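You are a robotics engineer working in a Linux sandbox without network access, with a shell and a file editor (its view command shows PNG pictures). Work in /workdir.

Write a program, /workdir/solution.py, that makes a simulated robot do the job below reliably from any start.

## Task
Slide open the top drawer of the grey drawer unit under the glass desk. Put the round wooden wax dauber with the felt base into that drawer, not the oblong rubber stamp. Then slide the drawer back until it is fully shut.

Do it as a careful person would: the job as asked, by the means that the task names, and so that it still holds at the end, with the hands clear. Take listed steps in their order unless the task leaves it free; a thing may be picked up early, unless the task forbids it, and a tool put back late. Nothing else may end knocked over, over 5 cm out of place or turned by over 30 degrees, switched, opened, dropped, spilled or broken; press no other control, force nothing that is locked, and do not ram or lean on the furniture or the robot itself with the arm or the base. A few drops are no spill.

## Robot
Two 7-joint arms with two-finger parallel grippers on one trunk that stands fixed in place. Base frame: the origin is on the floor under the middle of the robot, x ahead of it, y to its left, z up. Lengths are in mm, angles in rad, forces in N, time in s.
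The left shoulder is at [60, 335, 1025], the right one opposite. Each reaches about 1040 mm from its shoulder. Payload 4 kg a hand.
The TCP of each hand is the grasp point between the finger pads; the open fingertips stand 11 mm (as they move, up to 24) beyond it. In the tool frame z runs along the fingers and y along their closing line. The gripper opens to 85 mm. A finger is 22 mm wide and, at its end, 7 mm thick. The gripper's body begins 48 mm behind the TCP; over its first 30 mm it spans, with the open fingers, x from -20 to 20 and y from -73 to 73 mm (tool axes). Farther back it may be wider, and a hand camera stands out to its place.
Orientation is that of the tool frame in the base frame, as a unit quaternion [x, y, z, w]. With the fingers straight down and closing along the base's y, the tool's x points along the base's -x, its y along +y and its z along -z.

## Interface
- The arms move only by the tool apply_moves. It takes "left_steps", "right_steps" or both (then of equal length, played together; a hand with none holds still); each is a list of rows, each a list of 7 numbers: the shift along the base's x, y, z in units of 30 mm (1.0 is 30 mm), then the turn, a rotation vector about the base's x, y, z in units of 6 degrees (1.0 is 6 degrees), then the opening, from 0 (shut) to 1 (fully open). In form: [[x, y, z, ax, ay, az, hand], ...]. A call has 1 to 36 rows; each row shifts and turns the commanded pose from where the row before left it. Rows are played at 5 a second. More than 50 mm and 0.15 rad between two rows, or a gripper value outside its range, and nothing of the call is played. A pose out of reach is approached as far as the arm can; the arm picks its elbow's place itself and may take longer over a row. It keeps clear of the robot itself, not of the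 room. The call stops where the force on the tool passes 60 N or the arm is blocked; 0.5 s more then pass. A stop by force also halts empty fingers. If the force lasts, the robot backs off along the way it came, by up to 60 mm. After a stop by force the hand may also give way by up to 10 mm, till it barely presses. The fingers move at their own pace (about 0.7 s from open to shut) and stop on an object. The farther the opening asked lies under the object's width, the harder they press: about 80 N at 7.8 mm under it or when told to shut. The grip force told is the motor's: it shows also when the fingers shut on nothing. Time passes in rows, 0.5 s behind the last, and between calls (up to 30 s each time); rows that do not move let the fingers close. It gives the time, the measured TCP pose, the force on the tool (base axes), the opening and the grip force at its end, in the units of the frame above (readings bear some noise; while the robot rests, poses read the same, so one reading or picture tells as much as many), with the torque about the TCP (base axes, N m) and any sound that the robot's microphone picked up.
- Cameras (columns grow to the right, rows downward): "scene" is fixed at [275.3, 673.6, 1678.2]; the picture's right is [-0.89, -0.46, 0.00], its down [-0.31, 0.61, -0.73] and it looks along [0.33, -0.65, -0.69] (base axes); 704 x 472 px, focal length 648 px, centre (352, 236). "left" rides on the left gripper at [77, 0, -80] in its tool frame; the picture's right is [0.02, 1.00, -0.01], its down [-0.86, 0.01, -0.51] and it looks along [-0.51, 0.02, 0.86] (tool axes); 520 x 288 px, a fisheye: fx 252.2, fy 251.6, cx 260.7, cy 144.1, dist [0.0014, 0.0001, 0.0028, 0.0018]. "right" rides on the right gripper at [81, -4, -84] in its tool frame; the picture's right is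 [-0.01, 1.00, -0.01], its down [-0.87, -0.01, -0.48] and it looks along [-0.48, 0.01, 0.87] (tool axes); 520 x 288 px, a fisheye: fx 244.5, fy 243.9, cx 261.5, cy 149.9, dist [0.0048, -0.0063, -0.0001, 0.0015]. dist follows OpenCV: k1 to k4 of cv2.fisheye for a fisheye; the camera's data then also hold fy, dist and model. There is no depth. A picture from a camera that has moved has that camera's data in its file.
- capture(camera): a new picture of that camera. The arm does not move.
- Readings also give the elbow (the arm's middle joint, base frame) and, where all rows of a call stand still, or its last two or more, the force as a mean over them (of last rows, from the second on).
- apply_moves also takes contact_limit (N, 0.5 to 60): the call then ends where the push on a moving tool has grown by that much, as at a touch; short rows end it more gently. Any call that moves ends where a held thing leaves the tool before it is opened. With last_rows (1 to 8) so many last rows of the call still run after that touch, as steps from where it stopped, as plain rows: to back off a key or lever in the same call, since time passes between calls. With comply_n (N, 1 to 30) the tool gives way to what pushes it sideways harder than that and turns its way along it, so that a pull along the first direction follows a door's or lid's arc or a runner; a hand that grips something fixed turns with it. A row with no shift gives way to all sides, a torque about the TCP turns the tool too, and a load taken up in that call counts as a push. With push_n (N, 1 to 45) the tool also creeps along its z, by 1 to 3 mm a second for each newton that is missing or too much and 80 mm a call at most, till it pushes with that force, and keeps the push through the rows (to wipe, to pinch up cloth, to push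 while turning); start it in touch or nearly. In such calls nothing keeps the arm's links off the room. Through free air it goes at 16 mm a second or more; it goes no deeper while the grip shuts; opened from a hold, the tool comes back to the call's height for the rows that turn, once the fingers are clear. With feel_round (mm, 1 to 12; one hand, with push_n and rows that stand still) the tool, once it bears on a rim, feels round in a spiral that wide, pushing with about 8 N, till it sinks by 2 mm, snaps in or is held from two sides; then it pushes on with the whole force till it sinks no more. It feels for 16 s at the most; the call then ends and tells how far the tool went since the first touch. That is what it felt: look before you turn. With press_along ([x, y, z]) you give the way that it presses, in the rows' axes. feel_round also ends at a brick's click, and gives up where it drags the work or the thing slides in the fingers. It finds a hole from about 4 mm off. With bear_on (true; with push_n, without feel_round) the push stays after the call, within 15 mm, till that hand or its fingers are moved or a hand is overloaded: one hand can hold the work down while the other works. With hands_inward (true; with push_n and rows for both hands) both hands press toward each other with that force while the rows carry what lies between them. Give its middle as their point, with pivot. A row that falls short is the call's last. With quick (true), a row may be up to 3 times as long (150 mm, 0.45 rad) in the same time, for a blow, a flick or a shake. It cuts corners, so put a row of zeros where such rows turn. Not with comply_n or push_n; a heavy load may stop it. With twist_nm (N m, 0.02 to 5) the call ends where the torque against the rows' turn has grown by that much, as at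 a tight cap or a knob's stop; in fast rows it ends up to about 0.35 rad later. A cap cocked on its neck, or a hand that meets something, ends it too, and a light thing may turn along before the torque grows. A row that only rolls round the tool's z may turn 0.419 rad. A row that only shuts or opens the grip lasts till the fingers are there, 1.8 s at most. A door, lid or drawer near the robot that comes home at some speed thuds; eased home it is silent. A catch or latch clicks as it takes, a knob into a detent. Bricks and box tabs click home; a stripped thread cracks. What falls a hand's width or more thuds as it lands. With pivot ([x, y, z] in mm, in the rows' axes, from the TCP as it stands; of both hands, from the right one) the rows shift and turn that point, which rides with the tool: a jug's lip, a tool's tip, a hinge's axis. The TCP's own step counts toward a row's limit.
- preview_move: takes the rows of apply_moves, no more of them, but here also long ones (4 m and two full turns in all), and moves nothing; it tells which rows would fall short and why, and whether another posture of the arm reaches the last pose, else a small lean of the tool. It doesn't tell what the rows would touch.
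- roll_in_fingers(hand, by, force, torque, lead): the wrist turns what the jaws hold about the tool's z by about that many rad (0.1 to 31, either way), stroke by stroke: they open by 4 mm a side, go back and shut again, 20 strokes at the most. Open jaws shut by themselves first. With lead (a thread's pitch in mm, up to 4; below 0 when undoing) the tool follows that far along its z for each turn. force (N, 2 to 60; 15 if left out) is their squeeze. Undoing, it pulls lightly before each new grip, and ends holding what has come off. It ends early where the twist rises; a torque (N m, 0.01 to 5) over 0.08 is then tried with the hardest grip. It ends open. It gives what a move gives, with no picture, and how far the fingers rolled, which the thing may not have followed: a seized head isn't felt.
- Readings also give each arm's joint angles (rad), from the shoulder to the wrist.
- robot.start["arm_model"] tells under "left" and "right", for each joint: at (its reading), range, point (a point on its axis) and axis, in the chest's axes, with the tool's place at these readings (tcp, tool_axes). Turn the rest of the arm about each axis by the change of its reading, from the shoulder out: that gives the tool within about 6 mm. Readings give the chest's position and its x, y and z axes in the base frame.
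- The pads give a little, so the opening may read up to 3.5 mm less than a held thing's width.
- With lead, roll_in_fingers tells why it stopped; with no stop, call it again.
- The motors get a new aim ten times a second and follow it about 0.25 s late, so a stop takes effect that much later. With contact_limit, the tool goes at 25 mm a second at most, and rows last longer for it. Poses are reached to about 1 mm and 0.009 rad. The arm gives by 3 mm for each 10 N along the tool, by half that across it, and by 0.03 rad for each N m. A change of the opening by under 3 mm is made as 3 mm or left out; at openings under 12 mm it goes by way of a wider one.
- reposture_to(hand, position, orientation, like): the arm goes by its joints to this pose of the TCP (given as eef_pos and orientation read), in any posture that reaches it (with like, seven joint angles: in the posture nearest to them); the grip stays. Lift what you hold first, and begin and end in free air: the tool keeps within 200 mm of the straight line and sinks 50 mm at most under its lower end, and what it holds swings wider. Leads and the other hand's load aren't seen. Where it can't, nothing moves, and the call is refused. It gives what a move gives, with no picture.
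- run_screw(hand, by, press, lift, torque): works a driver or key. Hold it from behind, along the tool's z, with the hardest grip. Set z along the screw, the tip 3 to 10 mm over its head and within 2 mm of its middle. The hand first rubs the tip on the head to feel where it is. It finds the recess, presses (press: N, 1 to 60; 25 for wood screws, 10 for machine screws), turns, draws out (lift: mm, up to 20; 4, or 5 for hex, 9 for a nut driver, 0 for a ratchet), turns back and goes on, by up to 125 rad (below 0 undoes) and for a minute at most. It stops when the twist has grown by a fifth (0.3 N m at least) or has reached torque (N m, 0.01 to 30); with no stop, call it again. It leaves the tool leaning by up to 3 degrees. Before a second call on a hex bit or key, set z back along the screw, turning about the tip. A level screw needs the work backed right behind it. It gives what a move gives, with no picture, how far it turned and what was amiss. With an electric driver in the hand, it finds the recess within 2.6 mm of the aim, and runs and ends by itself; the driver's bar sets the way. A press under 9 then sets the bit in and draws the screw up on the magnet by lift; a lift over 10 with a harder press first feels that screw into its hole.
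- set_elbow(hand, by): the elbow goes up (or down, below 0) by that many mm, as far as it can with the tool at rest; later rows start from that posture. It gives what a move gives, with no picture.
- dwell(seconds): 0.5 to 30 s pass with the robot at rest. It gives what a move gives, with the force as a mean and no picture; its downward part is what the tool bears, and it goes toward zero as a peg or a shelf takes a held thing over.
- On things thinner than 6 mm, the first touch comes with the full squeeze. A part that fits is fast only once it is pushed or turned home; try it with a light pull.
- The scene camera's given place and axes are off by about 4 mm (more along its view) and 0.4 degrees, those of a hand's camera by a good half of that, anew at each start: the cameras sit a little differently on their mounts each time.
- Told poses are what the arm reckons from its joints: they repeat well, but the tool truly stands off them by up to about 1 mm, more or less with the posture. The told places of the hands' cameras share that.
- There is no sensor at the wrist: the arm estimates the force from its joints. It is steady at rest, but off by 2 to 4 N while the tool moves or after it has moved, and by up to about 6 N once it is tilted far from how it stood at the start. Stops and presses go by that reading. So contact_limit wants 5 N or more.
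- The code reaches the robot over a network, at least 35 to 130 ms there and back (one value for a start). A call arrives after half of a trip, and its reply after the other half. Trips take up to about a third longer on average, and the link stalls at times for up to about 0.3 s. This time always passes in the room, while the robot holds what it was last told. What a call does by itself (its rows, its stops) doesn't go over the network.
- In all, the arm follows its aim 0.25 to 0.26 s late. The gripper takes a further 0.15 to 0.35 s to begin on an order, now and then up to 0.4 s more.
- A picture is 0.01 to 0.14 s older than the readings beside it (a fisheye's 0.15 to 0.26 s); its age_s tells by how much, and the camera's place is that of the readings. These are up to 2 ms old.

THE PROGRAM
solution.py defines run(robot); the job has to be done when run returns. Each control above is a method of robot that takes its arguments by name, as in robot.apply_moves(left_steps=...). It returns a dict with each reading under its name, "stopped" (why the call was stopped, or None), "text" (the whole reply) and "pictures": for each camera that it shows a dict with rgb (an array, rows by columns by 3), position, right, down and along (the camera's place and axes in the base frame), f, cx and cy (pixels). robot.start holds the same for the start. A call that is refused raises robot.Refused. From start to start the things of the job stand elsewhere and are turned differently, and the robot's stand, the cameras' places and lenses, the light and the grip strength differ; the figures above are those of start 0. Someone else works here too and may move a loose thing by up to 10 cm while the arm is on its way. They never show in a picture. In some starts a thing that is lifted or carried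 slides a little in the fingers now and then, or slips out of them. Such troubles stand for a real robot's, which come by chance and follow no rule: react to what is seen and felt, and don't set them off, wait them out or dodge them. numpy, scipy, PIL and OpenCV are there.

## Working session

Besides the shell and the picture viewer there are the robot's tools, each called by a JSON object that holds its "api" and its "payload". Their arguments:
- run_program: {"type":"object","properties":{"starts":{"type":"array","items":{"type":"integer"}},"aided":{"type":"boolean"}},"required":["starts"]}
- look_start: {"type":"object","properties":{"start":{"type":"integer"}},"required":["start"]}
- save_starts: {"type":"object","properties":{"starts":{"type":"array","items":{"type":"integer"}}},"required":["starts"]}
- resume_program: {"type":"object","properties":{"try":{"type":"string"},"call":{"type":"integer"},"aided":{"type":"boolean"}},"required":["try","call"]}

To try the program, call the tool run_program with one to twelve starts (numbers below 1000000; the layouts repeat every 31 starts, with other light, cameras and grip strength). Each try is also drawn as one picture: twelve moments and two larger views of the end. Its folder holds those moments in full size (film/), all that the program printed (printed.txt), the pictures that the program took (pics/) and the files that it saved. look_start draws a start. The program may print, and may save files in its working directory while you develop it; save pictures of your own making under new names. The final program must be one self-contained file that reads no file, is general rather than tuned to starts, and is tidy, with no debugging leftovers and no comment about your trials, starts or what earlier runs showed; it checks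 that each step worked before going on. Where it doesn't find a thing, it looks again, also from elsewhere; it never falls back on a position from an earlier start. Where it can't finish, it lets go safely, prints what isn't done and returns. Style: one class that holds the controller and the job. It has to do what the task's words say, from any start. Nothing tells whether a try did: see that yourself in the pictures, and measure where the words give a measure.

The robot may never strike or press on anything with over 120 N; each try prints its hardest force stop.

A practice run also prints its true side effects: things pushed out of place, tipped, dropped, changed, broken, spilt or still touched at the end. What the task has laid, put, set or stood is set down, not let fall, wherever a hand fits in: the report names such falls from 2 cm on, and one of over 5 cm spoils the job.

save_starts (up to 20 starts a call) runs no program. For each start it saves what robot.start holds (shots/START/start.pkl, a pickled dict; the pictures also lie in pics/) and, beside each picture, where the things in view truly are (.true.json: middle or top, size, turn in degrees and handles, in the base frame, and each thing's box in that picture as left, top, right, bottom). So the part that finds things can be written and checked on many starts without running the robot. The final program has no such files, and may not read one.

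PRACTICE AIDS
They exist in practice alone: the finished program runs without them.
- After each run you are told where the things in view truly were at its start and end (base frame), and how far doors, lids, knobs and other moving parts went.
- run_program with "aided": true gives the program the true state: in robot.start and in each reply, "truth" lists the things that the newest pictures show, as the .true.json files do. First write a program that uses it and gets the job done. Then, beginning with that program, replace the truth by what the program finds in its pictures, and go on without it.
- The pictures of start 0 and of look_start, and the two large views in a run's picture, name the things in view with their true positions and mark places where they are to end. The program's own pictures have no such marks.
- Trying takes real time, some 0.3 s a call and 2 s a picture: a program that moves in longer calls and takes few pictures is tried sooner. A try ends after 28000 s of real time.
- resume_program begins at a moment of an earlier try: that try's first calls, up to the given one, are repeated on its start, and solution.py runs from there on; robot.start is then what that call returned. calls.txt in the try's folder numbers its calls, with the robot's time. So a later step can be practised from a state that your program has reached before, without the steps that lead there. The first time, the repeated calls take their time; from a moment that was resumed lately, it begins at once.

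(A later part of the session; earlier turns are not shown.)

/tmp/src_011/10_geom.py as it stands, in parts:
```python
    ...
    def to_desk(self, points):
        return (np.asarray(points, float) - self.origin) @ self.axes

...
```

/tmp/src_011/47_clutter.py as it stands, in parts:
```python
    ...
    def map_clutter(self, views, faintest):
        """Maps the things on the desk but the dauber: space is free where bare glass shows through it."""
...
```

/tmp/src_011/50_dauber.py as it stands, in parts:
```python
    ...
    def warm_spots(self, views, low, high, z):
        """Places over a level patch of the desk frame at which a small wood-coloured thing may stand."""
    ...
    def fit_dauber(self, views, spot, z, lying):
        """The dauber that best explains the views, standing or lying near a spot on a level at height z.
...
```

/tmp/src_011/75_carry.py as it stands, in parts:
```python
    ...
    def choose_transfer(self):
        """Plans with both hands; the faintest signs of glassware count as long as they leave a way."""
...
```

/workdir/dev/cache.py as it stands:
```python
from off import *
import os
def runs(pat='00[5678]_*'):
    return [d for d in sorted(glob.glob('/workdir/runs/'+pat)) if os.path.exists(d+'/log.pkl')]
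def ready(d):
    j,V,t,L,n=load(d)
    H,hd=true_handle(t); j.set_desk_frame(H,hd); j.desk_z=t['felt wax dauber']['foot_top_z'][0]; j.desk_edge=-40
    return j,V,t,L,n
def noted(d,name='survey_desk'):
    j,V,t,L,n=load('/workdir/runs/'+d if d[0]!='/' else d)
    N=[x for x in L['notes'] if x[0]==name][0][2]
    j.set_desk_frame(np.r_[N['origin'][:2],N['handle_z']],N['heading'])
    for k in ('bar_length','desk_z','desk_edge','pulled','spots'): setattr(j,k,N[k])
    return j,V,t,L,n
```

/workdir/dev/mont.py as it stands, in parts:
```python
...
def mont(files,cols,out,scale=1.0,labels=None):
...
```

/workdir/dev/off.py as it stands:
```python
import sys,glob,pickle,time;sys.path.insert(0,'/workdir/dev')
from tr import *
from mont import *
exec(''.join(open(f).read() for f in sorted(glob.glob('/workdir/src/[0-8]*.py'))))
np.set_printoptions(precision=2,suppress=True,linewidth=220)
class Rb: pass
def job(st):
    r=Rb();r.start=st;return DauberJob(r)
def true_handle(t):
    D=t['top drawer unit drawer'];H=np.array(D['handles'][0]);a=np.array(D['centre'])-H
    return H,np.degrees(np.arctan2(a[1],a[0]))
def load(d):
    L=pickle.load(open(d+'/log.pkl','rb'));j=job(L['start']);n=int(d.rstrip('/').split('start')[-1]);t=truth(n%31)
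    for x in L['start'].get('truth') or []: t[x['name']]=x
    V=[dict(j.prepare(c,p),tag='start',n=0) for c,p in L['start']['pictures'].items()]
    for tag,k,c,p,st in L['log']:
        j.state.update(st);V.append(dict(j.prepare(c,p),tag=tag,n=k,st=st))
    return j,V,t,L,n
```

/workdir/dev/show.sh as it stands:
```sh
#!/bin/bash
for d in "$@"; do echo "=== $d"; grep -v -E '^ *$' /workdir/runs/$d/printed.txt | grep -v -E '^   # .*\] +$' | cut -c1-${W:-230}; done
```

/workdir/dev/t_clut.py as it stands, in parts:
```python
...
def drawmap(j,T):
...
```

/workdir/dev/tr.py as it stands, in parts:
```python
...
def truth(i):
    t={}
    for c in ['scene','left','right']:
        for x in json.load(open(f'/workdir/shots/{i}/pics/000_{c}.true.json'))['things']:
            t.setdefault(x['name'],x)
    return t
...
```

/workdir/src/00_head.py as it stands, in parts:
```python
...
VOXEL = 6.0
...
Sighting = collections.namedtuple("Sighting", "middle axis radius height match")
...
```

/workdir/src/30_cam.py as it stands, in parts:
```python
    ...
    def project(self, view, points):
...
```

{"api": "run_program", "payload": {"starts": [64,65,1013,1014,90,91,92,93,99,101,105,106]}}

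```text
start 64: the program ran to its end; ended at 238 s after 86 calls; force stops 0; side effects: none; picture: runs/013_start64/film.png
truly, at the start (base frame, mm): top drawer unit drawer middle [1040.0, -195.0, 514.0], slid to 0.0 (shut 0.0, open 417.0); felt wax dauber middle [933.0, -94.0, 812.0], turned 168.0 degrees
truly, at the end (base frame, mm): top drawer unit drawer middle [1040.0, -195.0, 514.0], slid to 0.0 (shut 0.0, open 417.0); felt wax dauber middle [1032.0, -123.0, 530.0], turned 178.0 degrees
truly, parts that move: top drawer unit drawer slides from 0 (shut) to 417 (open) mm: 0 at the start, 0 to 323.7 on the way, 0 at the end; middle drawer unit drawer slides from 0 (shut) to 417 (open) mm: 0 at the start, 0 to 0 on the way, 0 at the end

start 65: the program ran to its end; ended at 419 s after 152 calls; force stops 0; side effects: none; picture: runs/013_start65/film.png
truly, at the start (base frame, mm): top drawer unit drawer middle [1014.0, -263.0, 458.0], slid to 0.0 (shut 0.0, open 456.0); felt wax dauber middle [915.0, 54.0, 730.0], turned -103.0 degrees; bore oil refill bottle cap middle [832.0, -145.0, 829.0], turned -85.0 degrees; bore oil refill bottle middle [832.0, -145.0, 770.0], turned -85.0 degrees
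truly, at the end (base frame, mm): top drawer unit drawer middle [1013.0, -263.0, 458.0], slid to 0.0 (shut 0.0, open 456.0); felt wax dauber middle [971.0, 143.0, 724.0], turned -5.0 degrees
truly, parts that move: top drawer unit drawer slides from 0 (shut) to 456 (open) mm: 0 at the start, 0 to 297.3 on the way, 0 at the end; middle drawer unit drawer slides from 0 (shut) to 456 (open) mm: 0 at the start, 0 to 0 on the way, 0 at the end; bottom drawer unit drawer slides from 0 (shut) to 456 (open) mm: 0 at the start, 0 to 0 on the way, 0 at the end

start 1013: the program ran to its end; ended at 276 s after 92 calls; force stops 0; side effects: none; picture: runs/013_start1013/film.png
truly, at the start (base frame, mm): top drawer unit drawer middle [1025.0, -56.0, 543.0], slid to 0.0 (shut 0.0, open 433.0); felt wax dauber middle [850.0, 353.0, 864.0], turned -20.0 degrees; kitchen roll middle [812.0, 122.0, 961.0], turned 144.0 degrees
truly, at the end (base frame, mm): top drawer unit drawer middle [1025.0, -56.0, 543.0], slid to 0.0 (shut 0.0, open 433.0); felt wax dauber middle [992.0, -102.0, 561.0], turned -65.0 degrees
truly, parts that move: top drawer unit drawer slides from 0 (shut) to 433 (open) mm: 0 at the start, 0 to 345.9 on the way, 0 at the end; middle drawer unit drawer slides from 0 (shut) to 433 (open) mm: 0 at the start, 0 to 0 on the way, 0 at the end

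start 1014: the program ran to its end; ended at 276 s after 94 calls; force stops 0; side effects: none; picture: runs/013_start1014/film.png
truly, at the start (base frame, mm): top drawer unit drawer middle [1034.0, -82.0, 433.0], slid to -0.0 (shut 0.0, open 459.0); felt wax dauber middle [944.0, 222.0, 685.0], turned 10.0 degrees; bore oil refill bottle cap middle [817.0, 191.0, 779.0], turned -95.0 degrees; bore oil refill bottle middle [817.0, 191.0, 723.0], turned -95.0 degrees
truly, at the end (base frame, mm): top drawer unit drawer middle [1034.0, -82.0, 433.0], slid to -0.0 (shut 0.0, open 459.0); felt wax dauber middle [973.0, 181.0, 685.0], turned 13.0 degrees
truly, parts that move: top drawer unit drawer slides from 0 (shut) to 459 (open) mm: -0 at the start, -0 to 280.3 on the way, -0 at the end; middle drawer unit drawer slides from 0 (shut) to 459 (open) mm: 0 at the start, 0 to 0 on the way, 0 at the end; bottom drawer unit drawer slides from 0 (shut) to 459 (open) mm: 0 at the start, 0 to 0 on the way, 0 at the end

start 90: the program ran to its end; ended at 379 s after 131 calls; force stops 0; side effects: none; picture: runs/013_start90/film.png
truly, at the start (base frame, mm): top drawer unit drawer middle [991.0, -183.0, 457.0], slid to 0.0 (shut 0.0, open 481.0); felt wax dauber middle [821.0, 300.0, 753.0], turned 116.0 degrees; kitchen roll middle [943.0, 135.0, 841.0], turned -99.0 degrees
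truly, at the end (base frame, mm): top drawer unit drawer middle [991.0, -183.0, 457.0], slid to 0.0 (shut 0.0, open 481.0); felt wax dauber middle [846.0, -91.0, 465.0], turned 171.0 degrees
truly, parts that move: top drawer unit drawer slides from 0 (shut) to 481 (open) mm: 0 at the start, 0 to 302.4 on the way, 0 at the end; middle drawer unit drawer slides from 0 (shut) to 481 (open) mm: 0 at the start, 0 to 0 on the way, 0 at the end; bottom drawer unit drawer slides from 0 (shut) to 481 (open) mm: 0 at the start, 0 to 0 on the way, 0 at the end

start 91: the program ran to its end; ended at 253 s after 89 calls; force stops 0; side effects: none; picture: runs/013_start91/film.png
truly, at the start (base frame, mm): top drawer unit drawer middle [1025.0, -113.0, 498.0], slid to 0.0 (shut 0.0, open 449.0); felt wax dauber middle [937.0, 64.0, 779.0], turned 27.0 degrees
truly, at the end (base frame, mm): top drawer unit drawer middle [1025.0, -113.0, 498.0], slid to 0.1 (shut 0.0, open 449.0); felt wax dauber middle [985.0, -99.0, 511.0], turned 3.0 degrees
truly, parts that move: top drawer unit drawer slides from 0 (shut) to 449 (open) mm: 0 at the start, 0 to 305.4 on the way, 0.1 at the end; middle drawer unit drawer slides from 0 (shut) to 449 (open) mm: 0 at the start, 0 to 0 on the way, 0 at the end

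start 92: the program ran to its end; ended at 344 s after 118 calls; force stops 0; side effects: none; picture: runs/013_start92/film.png
truly, at the start (base frame, mm): top drawer unit drawer middle [962.0, -172.0, 444.0], slid to 0.0 (shut 0.0, open 448.0); felt wax dauber middle [876.0, 243.0, 688.0], turned -91.0 degrees; bath concentrate bottle cap middle [775.0, 112.0, 785.0], turned -91.0 degrees; bath concentrate bottle middle [775.0, 112.0, 728.0], turned -91.0 degrees; kitchen roll middle [853.0, -5.0, 769.0], turned -114.0 degrees; service record pad middle [973.0, -293.0, 670.0], turned -115.0 degrees
truly, at the end (base frame, mm): top drawer unit drawer middle [962.0, -172.0, 444.0], slid to 0.0 (shut 0.0, open 448.0); felt wax dauber middle [933.0, -145.0, 455.0], turned -134.0 degrees
truly, parts that move: top drawer unit drawer slides from 0 (shut) to 448 (open) mm: 0 at the start, 0 to 281.1 on the way, 0 at the end; middle drawer unit drawer slides from 0 (shut) to 448 (open) mm: 0 at the start, 0 to 0 on the way, 0 at the end; bottom drawer unit drawer slides from 0 (shut) to 448 (open) mm: 0 at the start, 0 to 0 on the way, 0 at the end; kit case lid turns from 0 (shut) to 200 (open) degrees: 189.6 at the start, 189.6 to 189.6 on the way, 189.6 at the end

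start 93: the program ran to its end; ended at 238 s after 88 calls; force stops 0; side effects: none; picture: runs/013_start93/film.png
truly, at the start (base frame, mm): top drawer unit drawer middle [1066.0, -190.0, 563.0], slid to 0.0 (shut 0.0, open 463.0); felt wax dauber middle [950.0, 179.0, 881.0], turned 41.0 degrees
truly, at the end (base frame, mm): top drawer unit drawer middle [1066.0, -190.0, 563.0], slid to 0.1 (shut 0.0, open 463.0); felt wax dauber middle [1036.0, -174.0, 578.0], turned 11.0 degrees
truly, parts that move: top drawer unit drawer slides from 0 (shut) to 463 (open) mm: 0 at the start, 0 to 320.5 on the way, 0.1 at the end; middle drawer unit drawer slides from 0 (shut) to 463 (open) mm: 0 at the start, 0 to 0 on the way, 0 at the end

start 99: the program ran to its end; ended at 288 s after 101 calls; force stops 0; side effects: none; picture: runs/013_start99/film.png
truly, at the start (base frame, mm): top drawer unit drawer middle [996.0, -71.0, 481.0], slid to -0.0 (shut 0.0, open 478.0); felt wax dauber middle [732.0, 350.0, 766.0], turned 39.0 degrees; bore oil refill bottle cap middle [828.0, 180.0, 871.0], turned 63.0 degrees; bore oil refill bottle middle [828.0, 180.0, 808.0], turned 63.0 degrees
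truly, at the end (base frame, mm): top drawer unit drawer middle [996.0, -71.0, 481.0], slid to 0.2 (shut 0.0, open 478.0); felt wax dauber middle [900.0, -39.0, 494.0], turned -48.0 degrees
truly, parts that move: top drawer unit drawer slides from 0 (shut) to 478 (open) mm: -0 at the start, -0 to 278.2 on the way, 0.2 at the end; middle drawer unit drawer slides from 0 (shut) to 478 (open) mm: 0 at the start, 0 to 0 on the way, 0 at the end; bottom drawer unit drawer slides from 0 (shut) to 478 (open) mm: 0 at the start, 0 to 0 on the way, 0 at the end

start 101: the program ran to its end; ended at 344 s after 124 calls; force stops 0; side effects: none; picture: runs/013_start101/film.png
truly, at the start (base frame, mm): top drawer unit drawer middle [1006.0, -251.0, 530.0], slid to 0.0 (shut 0.0, open 466.0); felt wax dauber middle [749.0, -75.0, 816.0], turned 2.0 degrees; bath concentrate bottle cap middle [873.0, -96.0, 926.0], turned 76.0 degrees; measuring jug middle [894.0, 125.0, 863.0], turned 65.0 degrees
truly, at the end (base frame, mm): top drawer unit drawer middle [1006.0, -251.0, 530.0], slid to 0.0 (shut 0.0, open 466.0); felt wax dauber middle [936.0, -212.0, 545.0], turned 13.0 degrees
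truly, parts that move: top drawer unit drawer slides from 0 (shut) to 466 (open) mm: 0 at the start, 0 to 299.2 on the way, 0 at the end; middle drawer unit drawer slides from 0 (shut) to 466 (open) mm: 0 at the start, 0 to 0 on the way, 0 at the end

start 105: the program did not end by itself; ended at 157 s after 52 calls; force stops 0; side effects: none; picture: runs/013_start105/film.png
truly, at the start (base frame, mm): top drawer unit drawer middle [1027.0, -280.0, 499.0], slid to 0.0 (shut 0.0, open 511.0); felt wax dauber middle [865.0, -231.0, 824.0], turned 71.0 degrees
truly, at the end (base frame, mm): top drawer unit drawer middle [729.0, -244.0, 499.0], slid to 300.4 (shut 0.0, open 511.0); felt wax dauber middle [865.0, -231.0, 824.0], turned 71.0 degrees; top drawer unit drawer inside top [796.0, -252.0, 486.0], turned -97.0 degrees
truly, parts that move: top drawer unit drawer slides from 0 (shut) to 511 (open) mm: 0 at the start, 0 to 300.4 on the way, 300.4 at the end; middle drawer unit drawer slides from 0 (shut) to 511 (open) mm: 0 at the start, 0 to 0 on the way, 0 at the end
1.02 in 3.5 [671.7, -219.7, 1156.0] F [0.8, 0.1, 0.1] w 85.0 el [ 188. -354. 1425.]  
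   # 31 repos right 99.0 dq 0.05 of 0.96 in 3.7 [379.4, -420.3, 1230.2] F [0.3, 2.1, 1.2] w 85.0 el [  63. -337. 1446.]  
   # 32 repos left 102.0 dq 0.01 of 0.52 in 3.0 [597.3, 304.2, 1188.6] F [0.5, 1.4, 1.3] w 85.0 el [ 158.  316. 1434.]  
   # 33 repos left 104.4 dq 0.02 of 0.52 in 2.4 [699.7, 9.5, 1159.7] F [-0.1, -0.5, 0.4] w 85.0 el [ 222.  234. 1401.]  
   # 35 repos left 106.7 dq 0.01 of 0.36 in 2.3 [726.9, 230.2, 1160.5] F [2.3, 1.8, 0.2] w 85.0 el [ 199.  307. 1421.]  
SEEN 3 [([105.0, 30.0, 827.0], '', 0.97)]
   # 37 repos left 112.4 dq 0.02 of 0.58 in 5.7 [577.2, 381.9, 1182.7] F [1.7, 1.7, -1.1] w 85.0 el [ 133.  337. 1439.]  
   # 38 repos left 114.8 dq 0.10 of 0.58 in 2.4 [380.5, 420.0, 1230.0] F [0.8, 1.4, -0.6] w 85.0 el [  64.  336. 1446.]  
   # 39 repos right 118.8 dq 0.00 of 0.67 in 4.0 [429.8, -358.9, 1066.2] F [-1.7, 2.5, 0.4] w 85.0 el [ 183. -300. 1426.]  
   # 40 repos right 122.4 dq 0.04 of 0.95 in 3.6 [668.7, -39.8, 1005.6] F [-0.6, 0.3, 0.1] w 85.0 el [ 323.  -66. 1221.]  
   # 42 repos right 126.3 dq 0.03 of 0.90 in 3.9 [586.4, -36.7, 780.1] F [-0.4, 0.3, 0.0] w 85.0 el [ 299.  -89. 1273.]  
   # 43 repos right 129.7 dq 0.09 of 0.89 in 3.4 [569.3, 0.4, 785.1] F [0.3, -0.5, 0.4] w 85.0 el [ 277. -125. 1321.]  
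   # 44 repos right 133.0 dq 0.00 of 0.90 in 3.3 [653.7, -211.5, 999.6] F [-0.1, -0.9, 0.4] w 85.0 el [ 246. -164. 1363.]  
   # 46 repos right 136.9 dq 0.07 of 0.85 in 3.9 [504.5, -396.0, 792.2] F [-0.4, 1.1, -0.5] w 85.0 el [ 300. -225. 1354.]  
   # 47 repos right 140.5 dq 0.03 of 0.99 in 3.6 [483.2, -290.4, 779.9] F [1.1, -0.5, 1.0] w 85.0 el [ 329. -321. 1349.]  
   # 48 repos right 143.9 dq 0.02 of 0.93 in 3.4 [631.4, -372.4, 1006.3] F [1.7, -0.3, 0.3] w 85.0 el [ 327. -411. 1339.]  
SEEN 6 [([106.0, 30.0, 827.0], '', 0.98)]
>> transfer_dauber 49
   # 50 repos right 151.3 dq 0.02 of 0.70 in 7.4 [539.3, -232.9, 1113.7] F [2.3, -1.8, 3.4] w 85.0 el [ 247. -393. 1396.]  
   # 51 repos right 154.0 dq 0.02 of 0.68 in 2.7 [430.1, -268.4, 1135.1] F [1.8, 1.1, 2.8] w 85.0 el [ 160. -363. 1432.]  
   # 52 repos right 156.8 dq 0.08 of 0.69 in 2.8 [380.3, -420.1, 1230.3] F [0.2, 1.3, 1.5] w 85.0 el [  64. -337. 1446.]  
PLAN left 60 219 merit 53 [25.64 25.46 21.31  0.23] [342  30   0] -155.0 
PLAN left 60 197 merit 54 [25.64 25.45 20.32  0.23] [342  30   0] -156.0 [[106, 30, 845], [53, 40, 885], [54, 7, 885], [0, -23, 885], [-101, -6, 885]]

start 106: the program ran to its end; ended at 249 s after 88 calls; force stops 0; side effects: none; picture: runs/013_start106/film.png
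truly, at the start (base frame, mm): top drawer unit drawer middle [1065.0, -163.0, 542.0], slid to 0.0 (shut 0.0, open 506.0); felt wax dauber middle [992.0, 11.0, 860.0], turned 104.0 degrees
truly, at the end (base frame, mm): top drawer unit drawer middle [1065.0, -163.0, 542.0], slid to 0.1 (shut 0.0, open 506.0); felt wax dauber middle [980.0, -196.0, 557.0], turned 49.0 degrees
truly, parts that move: top drawer unit drawer slides from 0 (shut) to 506 (open) mm: 0 at the start, 0 to 285 on the way, 0.1 at the end; middle drawer unit drawer slides from 0 (shut) to 506 (open) mm: 0 at the start, 0 to 0 on the way, 0 at the end
```

```bash
cd /workdir && for s in 65 1014; do W=190 bash dev/show.sh 013_start$s | sed -n '/>> survey/,/>> shut/p'; done; tail -c 600 runs/013_start105/printed.txt; ls runs/013_start105; tail -3 runs/013_start105/calls.txt; for s in 90 92 101; do echo == $s; grep -E 'OUTCOME|NOROUTE|NOROOM|REFUSED|Not done|left the tool' runs/013_start$s/printed.txt | cut -c1-160; done
```

```text
>> survey_desk 25
SEEN 3 [([411.0, -84.0, 740.0], '', 0.8), ([111.0, 303.0, 730.0], '', 0.95)]
SEEN 6 [([109.0, 305.0, 731.0], '', 0.98)]
>> transfer_dauber 46
PLAN left 100 155 merit 39 [41.8  45.91 18.53  0.3 ] [306  38   0] -145.0 
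PLAN left 100 259 merit 56 [46.16 66.54 30.29  0.42] [ 6 46  0] -121.0 [[109, 305, 746], [69, 296, 1002], [59, 190, 1002], [0, 100, 1002], [-84, 9, 1002]]
PLAN right 100 651 merit 49 [32.41 25.75 28.13  0.43] [36 42  0] -30.0 
PLAN right 100 300 merit 57 [44.05 30.71 25.02  0.41] [24 42  0] -45.0 [[109, 305, 746], [97, 298, 939], [112, 32, 939], [0, 13, 939], [-96, 27, 939]]
>> take_dauber 50
SEEN 1 [([111.0, 303.0, 733.0], '', 0.99)]
SEEN 1 [([112.0, 304.0, 732.0], '', 0.99)]
SEEN 1 [([113.0, 303.0, 732.0], '', 1.0)]
>> carry 57
   # 58 apply right 168.5 n25 [910.5, 51.8, 858.8] F [0.0, 0.5, -3.6] w 0.0 el [ 430. -176. 1152.] stopped in row 15 (right hand): the held thing left the tool; the commanded pose is now th 
OUTCOME lost
>> survey_desk 60
SEEN 3 []
>> fell_into_drawer 70
SEEN 3 []
>> survey_desk 82
SEEN 4 [([155.0, 398.0, 725.0], 'LYING', 0.9)]
SEEN 7 []
>> survey_desk 112
SEEN 5 []
Not done: putting the dauber into the drawer (the dauber isn't to be seen).
>> shut_drawer 130
>> survey_desk 26
SEEN 3 [([176.0, 311.0, 685.0], '', 0.98)]
SEEN 6 [([176.0, 311.0, 685.0], '', 0.98)]
>> transfer_dauber 46
PLAN left 82 401 merit -3 [ 2.1  14.87  7.53  0.3 ] [318  42   0] -157.0 
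PLAN left 82 276 merit 14 [ 2.11 36.37 26.02  0.34] [318  42   0] -131.0 [[176, 311, 701], [170, 317, 935], [129, 265, 935], [12, 28, 935], [-73, 21, 935]]
PLAN left 82 422 merit 8 [ 2.08 37.08 20.77  0.2 ] [318  46   0] -126.0 
PLAN left 82 272 merit 22 [ 9.01 35.15 18.14  0.2 ] [312  34   0] -136.0 [[176, 311, 701], [176, 311, 934], [114, 123, 934], [12, 21, 934], [-67, -42, 934]]
>> take_dauber 51
SEEN 1 [([175.0, 313.0, 690.0], '', 0.99)]
SEEN 1 [([201.0, 271.0, 689.0], '', 0.99)]
OUTCOME missed
>> survey_desk 56
SEEN 3 [([202.0, 268.0, 685.0], '', 0.97)]
SEEN 6 [([202.0, 268.0, 685.0], '', 0.97)]
>> transfer_dauber 71
Not done: putting the dauber into the drawer (there is no free way from the dauber to the drawer).
>> shut_drawer 75
r 49
   # 50 repos right 151.3 dq 0.02 of 0.70 in 7.4 [539.3, -232.9, 1113.7] F [2.3, -1.8, 3.4] w 85.0 el [ 247. -393. 1396.]  
   # 51 repos right 154.0 dq 0.02 of 0.68 in 2.7 [430.1, -268.4, 1135.1] F [1.8, 1.1, 2.8] w 85.0 el [ 160. -363. 1432.]  
   # 52 repos right 156.8 dq 0.08 of 0.69 in 2.8 [380.3, -420.1, 1230.3] F [0.2, 1.3, 1.5] w 85.0 el [  64. -337. 1446.]  
PLAN left 60 219 merit 53 [25.64 25.46 21.31  0.23] [342  30   0] -155.0 
PLAN left 60 197 merit 54 [25.64 25.45 20.32  0.23] [342  30   0] -156.0 [[106, 30, 845], [53, 40, 885], [54, 7, 885], [0, -23, 885], [-101, -6, 885]]
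calls.txt
film
film.png
pics
printed.txt
solution.py
50 151.3 s reposture_to
51 154.0 s reposture_to
52 156.8 s reposture_to
== 90
OUTCOME missed
   # 91 apply left 268.7 n16 [624.2, -134.8, 639.7] F [0.6, 0.7, -0.3] w 0.0 el [ 403.  128. 1160.] stopped in row 10 (left hand): the held thing left the tool;
OUTCOME lost
== 92
OUTCOME stowed
== 101
OUTCOME missed
OUTCOME stowed
```

```bash
cd /workdir/dev && cat > v5.py <<'EOF'
from cache import *
# crops round a base point: v5.py run x y z from to
j,V,t,L,n=noted(sys.argv[1]);P=np.array(list(map(float,sys.argv[2:5])));ims=[];lab=[]
for v in V:
    if int(sys.argv[5])<=v['n']<=int(sys.argv[6]):
        c=j.project(v,P);r=int(90*v['f']/np.linalg.norm(P-v['position']))
        im=cv2.getRectSubPix(np.ascontiguousarray(v['rgb'][...,::-1]),(2*r,2*r),tuple(map(float,c)))
        ims.append(cv2.resize(im,(260,260),interpolation=cv2.INTER_CUBIC));lab.append(str(v['n']))
mont(ims,6,'/workdir/dev/o.png',1,lab)
EOF
python3 v5.py 013_start65 971 143 724 60 130; cat t_clut.py | head -30; cat t_plan.py; free -m; cat /sys/fs/cgroup/memory.max
```

```text
from cache import *
def drawmap(j,T):
    lined,H=j.dbg;corner=j.clutter[0]
    im=cv2.applyColorMap(np.uint8(H/300*255),cv2.COLORMAP_TURBO);im[H==0]=(lined[H==0,None]*255)
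    im=cv2.resize(im,None,fx=2,fy=2,interpolation=0);s=''
    for k,x in T.items():
        if 'foot_top_z' in x and x['foot_top_z'][0]>j.desk_z-20 and np.diff(x['foot_top_z'])[0]>20:
            c=(j.to_desk(x['centre'])-corner)[:2]/VOXEL;i0,i1=np.round(c).astype(int)
            cv2.circle(im,(int(c[1]*2+1),int(c[0]*2+1)),int(max(x['size'][:2])/VOXEL),(255,255,255),1)
            h=np.diff(x['foot_top_z'])[0]
            if 'dauber' in k or i0>105 or i1<12 or h<50: continue
            if H[i0-3:i0+4,i1-3:i1+4].max()<h: s+=f" LOW {k} {h} {H[i0-3:i0+4,i1-3:i1+4].max()}"
    return np.ascontiguousarray(im[:50:-1,::-1]),s
if __name__=='__main__':
  ims=[];lab=[]
  for d in sum([runs(p) for p in sys.argv[1:]],[]):
    j,V,t,L,n=ready(d);W=L['truth']['felt wax dauber']
    U=[v for v in V if v['tag'] in ('first','high','low','survey')]
    if len(U)<4: continue
    j.measure_desk(U);j.dauber=j.fit_dauber(U,np.array(W['centre'],float),j.desk_z,False)
    j.map_clutter(U,.13);im,s=drawmap(j,{**t,**L['truth']});ims.append(im);lab.append(n)
    if s: print(n,s)
  mont(ims,3,'/workdir/dev/o.png',0.8,lab)
from cache import *
for d in sum([runs(p) for p in sys.argv[1:]],[]):
    j,V,t,L,n=ready(d);W=L['truth']['felt wax dauber']
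    U=[v for v in V if v['tag'] in ('first','high','low','survey')]
    j.measure_desk(U);j.dauber=j.fit_dauber(U,np.array(W['centre'],float),j.desk_z,False);j.survey=U;j.pulled=270-j.desk_edge;j.bar_length=175
    j.state['left_joint angles']=[1.45,.13,1.35,1.23,-.13,1.79,1.7];j.state['right_joint angles']=[-1.452, 0.134, -1.346, 1.23, 0.127, 1.789, 1.719]
    I=[v for v in V if v['tag']=='inside']
    j.spots=j.bare_spots(I[0]) if I and n!=1 else np.array(list(itertools.product(range(-190,int(j.desk_edge-55),6),range(-90,91,6))))
    print(n,'spots',len(j.spots),j.spots.min(0),j.spots.max(0));t0=time.time()
    try: j.choose_transfer()
    except j.Stuck as e: print(e)
    print('  %.1fs'%(time.time()-t0))
               total        used        free      shared  buff/cache   available
Mem:            3983         387        3425          13         391        3596
Swap:              0           0           0cat: /sys/fs/cgroup/memory.max: No such file or directory
```

View /workdir/dev/o.png

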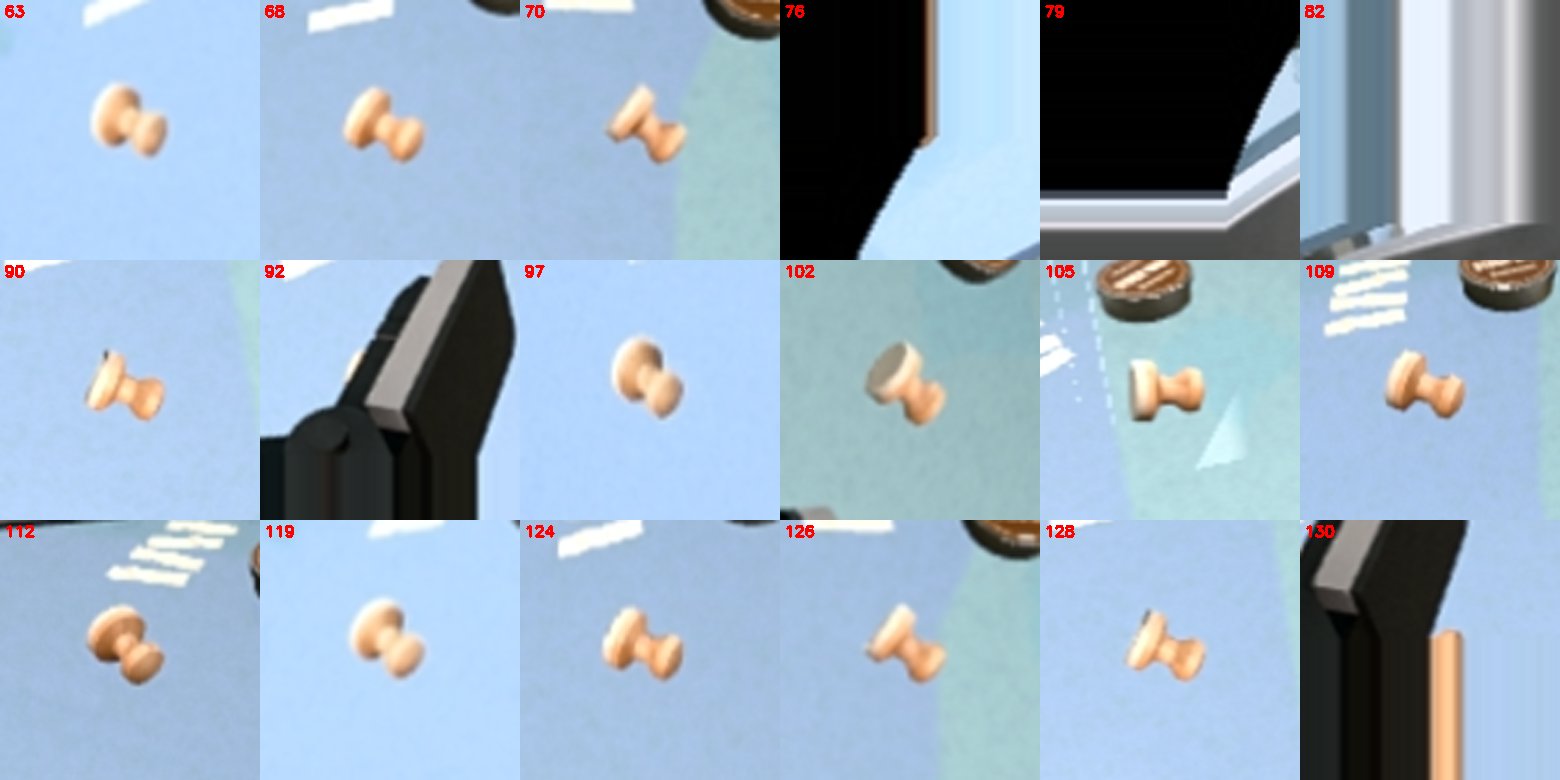

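View /workdir/runs/013_start1014/film.png

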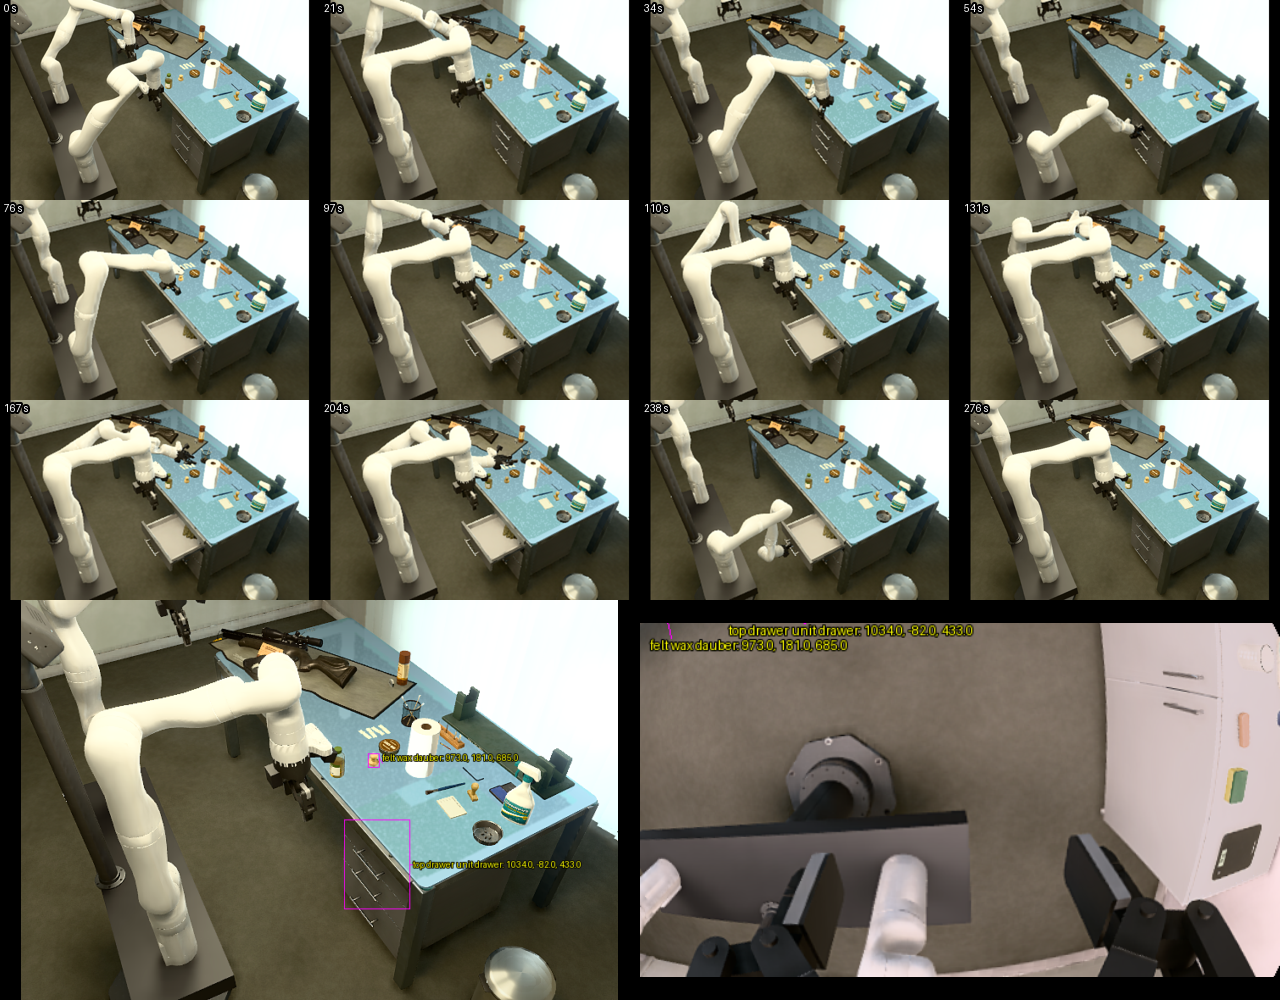

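```bash
cd /workdir/dev && cat > t_ly.py <<'EOF'
from cache import *
j,V,t,L,n=noted('013_start65');j.dauber=Sighting(*[x for x in L['notes'] if x[0]=='survey_desk'][0][3]);print(j.dauber,t['felt wax dauber']['size'])
P=np.array([971,143,724.]);print(j.to_desk(P),j.desk_z)
for lo,hi in ((60,70),(83,102),(83,112),(113,130)):
    U=[v for v in V if lo<=v['n']<=hi]
    sp=j.warm_spots(U,(j.desk_edge-10,-400),(520,950),j.desk_z);d=np.linalg.norm(sp-P,axis=1);print(len(sp),d.argmin(),d.min())
    for ly in (0,1):
        s=j.fit_dauber(U,sp[d.argmin()] if d.min()<40 else P,j.desk_z,ly);print('  ',ly,s.middle-P,s.axis,round(s.radius,1),round(s.height,1),round(s.match,2),j.dbg)
EOF
python3 t_ly.py
```

```text
Sighting(middle=array([914.95,  54.84, 730.67]), axis=array([0., 0., 1.]), radius=np.float64(21.546092665681112), height=np.float64(46.81423508476196), match=0.9752888891745214) [42.0, 42.0, 48.0]
[154.75 398.35 724.  ] 709.3669522040439
14 6 11.831969771780399
   0 [3.22 1.57 5.96] [0. 0. 1.] 21.4 45.7 0.7 [0.76 0.65]
   1 [1.68 3.06 3.45] [ 0.51  0.84 -0.21] 20.8 46.5 0.72 [0.73 0.68 0.71]
14 4 10.524893775726937
   0 [4.79 1.42 7.2 ] [0. 0. 1.] 21.4 45.8 0.65 [0.51 0.78]
   1 [ 0.58 -0.63  0.91] [-0.57 -0.8  -0.21] 21.2 46.8 0.9 [0.89 0.84 0.91]
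14 2 11.831969771780399
   0 [6.84 5.31 3.87] [0. 0. 1.] 21.4 42.8 0.67 [0.78 0.52 0.71]
   1 [-0.68  0.32  0.94] [-0.56 -0.8  -0.21] 21.0 47.5 0.96 [0.95 0.95 0.94 0.97 0.97]
14 5 11.831969771780399
   0 [4.1  3.26 6.81] [0. 0. 1.] 21.3 45.8 0.7 [0.75 0.64]
   1 [-0.02 -0.14  1.75] [-0.57 -0.79 -0.21] 21.1 46.8 0.94 [0.86 0.94 0.94 0.94]
```

```bash
cd /workdir/dev && cat >> cache.py <<'EOF'
def at_plan(d,k=0):
    j,V,t,L,n=noted(d);N=L['notes'];idx=[i for i,x in enumerate(N) if x[0]=='survey_desk'][k]
    hi=N[idx][1];lo=N[idx-1][1]
    for key in ('desk_z','desk_edge','pulled','spots'): setattr(j,key,N[idx][2][key])
    j.dauber=Sighting(*N[idx][3]);j.survey=[v for v in V if lo<v['n']<=hi]
    j.state['left_joint angles']=[1.45,.13,1.35,1.23,-.13,1.79,1.7];j.state['right_joint angles']=[-1.452, 0.134, -1.346, 1.23, 0.127, 1.789, 1.719]
    return j,V,t,L,n
EOF
cat > t_mem.py <<'EOF'
from cache import *
import resource
j,V,t,L,n=at_plan('013_start101');print(resource.getrusage(0).ru_maxrss/1e3);t0=time.time()
j.choose_transfer();print(resource.getrusage(0).ru_maxrss/1e3,time.time()-t0)
EOF
python3 t_mem.py | cut -c1-100
cat > t_tight.py <<'EOF'
from t_clut import *
j,V,t,L,n=at_plan('013_start1014',1);t=truth(1014)
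print(j.arms['left']['lengths'],j.desk_z,[(k,x['centre'],x['size'],x['foot_top_z']) for k,x in t.items() if 'bottle' in k or 'roll' in k or 'tin' in k])
j.map_clutter(j.survey,.13);im,s=drawmap(j,t);H=j.dbg[1]
c=((j.to_desk(t['bore oil refill bottle']['centre'])-j.clutter[0])/VOXEL).round().astype(int);print(H[c[0]-9:c[0]+14,c[1]-9:c[1]+10].astype(int))
mont([cv2.resize(im,None,fx=1.1,fy=1.1,interpolation=0)]+[np.ascontiguousarray(v['rgb'][...,::-1]) for v in j.survey],3,'o.png',1,list('m123456'))
EOF
python3 t_tight.py
```

```text
383.08
PLAN left 100 176 merit 70 [41.59 38.87 11.81  0.59] [318  62   0] -131.0 
PLAN left 100 297 merit 81 [41.83 39.5  19.51  0.71] [318  62   0] -137.0 [[-24, 148, 837], [-24, 15
PLAN right 100 806 merit 77 [36.91 37.23 15.26  0.8 ] [66 68  0] -31.0 
PLAN right 100 289 merit 81 [36.91 37.66 18.14  0.82] [66 68  0] -36.0 [[-24, 148, 837], [-24, 139, 
1133.528 12.05150818824768
[420.77 314.39 309.5 ] 668.6345183445 [('bore oil refill bottle cap', [817.0, 191.0, 779.0], [30.0, 30.0, 15.0], [771.0, 786.0]), ('bore oil refill bottle', [817.0, 191.0, 723.0], [57.0, 57.0, 121.0], [662.0, 783.0])]
[[  0   0   0   0   0   0   0   0   0   0   0   0   0   0   0   0   0   0   0]
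 [  0   0   0   0   0   0   0   0   0   0   0   0   0   0   0   0   0   0   0]
 [  0   0   0   0   0   0   0   0   0   0   0   0   0   0   0   0   0   0   0]
 [  0   0   0   0   0   0   0  60 114 114 114 114 114   0   0   0   0   0   0]
 [  0   0   0   0   0   0 126 138 138 138 138 138 138 126   0   0   0   0   0]
 [  0   0   0   0   0 114 138 150 150 150 150 150 150 138 126   0   0   0   0]
 [  0   0   0   0 114 126 150 174 174 174 174 174 174 150 138 114   0   0   0]
 [  0   0   0   0 126 138 162 174 174 174 174 174 174 162 138 114   0   0   0]
 [  0   0   0   0 126 138 162 174 174 174 174 174 174 162 138 114   0   0   0]
 [  0   0   0   0 126 138 162 174 174 174 174 174 174 162 138 114   0   0   0]
 [  0   0   0   0 126 138 162 174 174 174 174 174 174 162 138 114   0   0   0]
 [  0   0   0   0 126 138 162 162 162 162 162 162 162 162 138 114   0   0   0]
 [  0   0   0   0   0 126 150 162 162 162 162 162 162 150 126   0   0   0   0]
 [  0   0   0   0   0 114 126 138 150 150 150 150 150 138 114   0   0   0   0]
 [  0   0   0   0   0   0  60 114 126 126 126 126 126 126   0   0   0   0   0]
 [  0   0   0   0   0   0   0  60  60  60  60  60  60   0   0   0   0   0   0]
 [  0   0   0   0   0   0   0   0   0   0   0   0   0   0   0   0   0   0   0]
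 [  0   0   0   0   0   0   0   0   0   0   0   0   0   0   0   0   0   0   0]
 [  0   0   0   0   0   0   0   0   0   0   0   0   0   0   0   0   0   0   0]
 [  0   0   0   0   0   0   0   0   0   0   0   0   0   0   0   0   0   0   0]
 [  0   0   0   0   0   0   0   0   0   0   0   0   0   0   0   0   0   0   0]
 [  0   0   0   0   0   0   0   0   0   0   0   0   0   0   0   0   0   0   0]
 [  0   0   0   0   0   0   0   0   0   0   0   0   0   0   0   0   0   0   0]]
```

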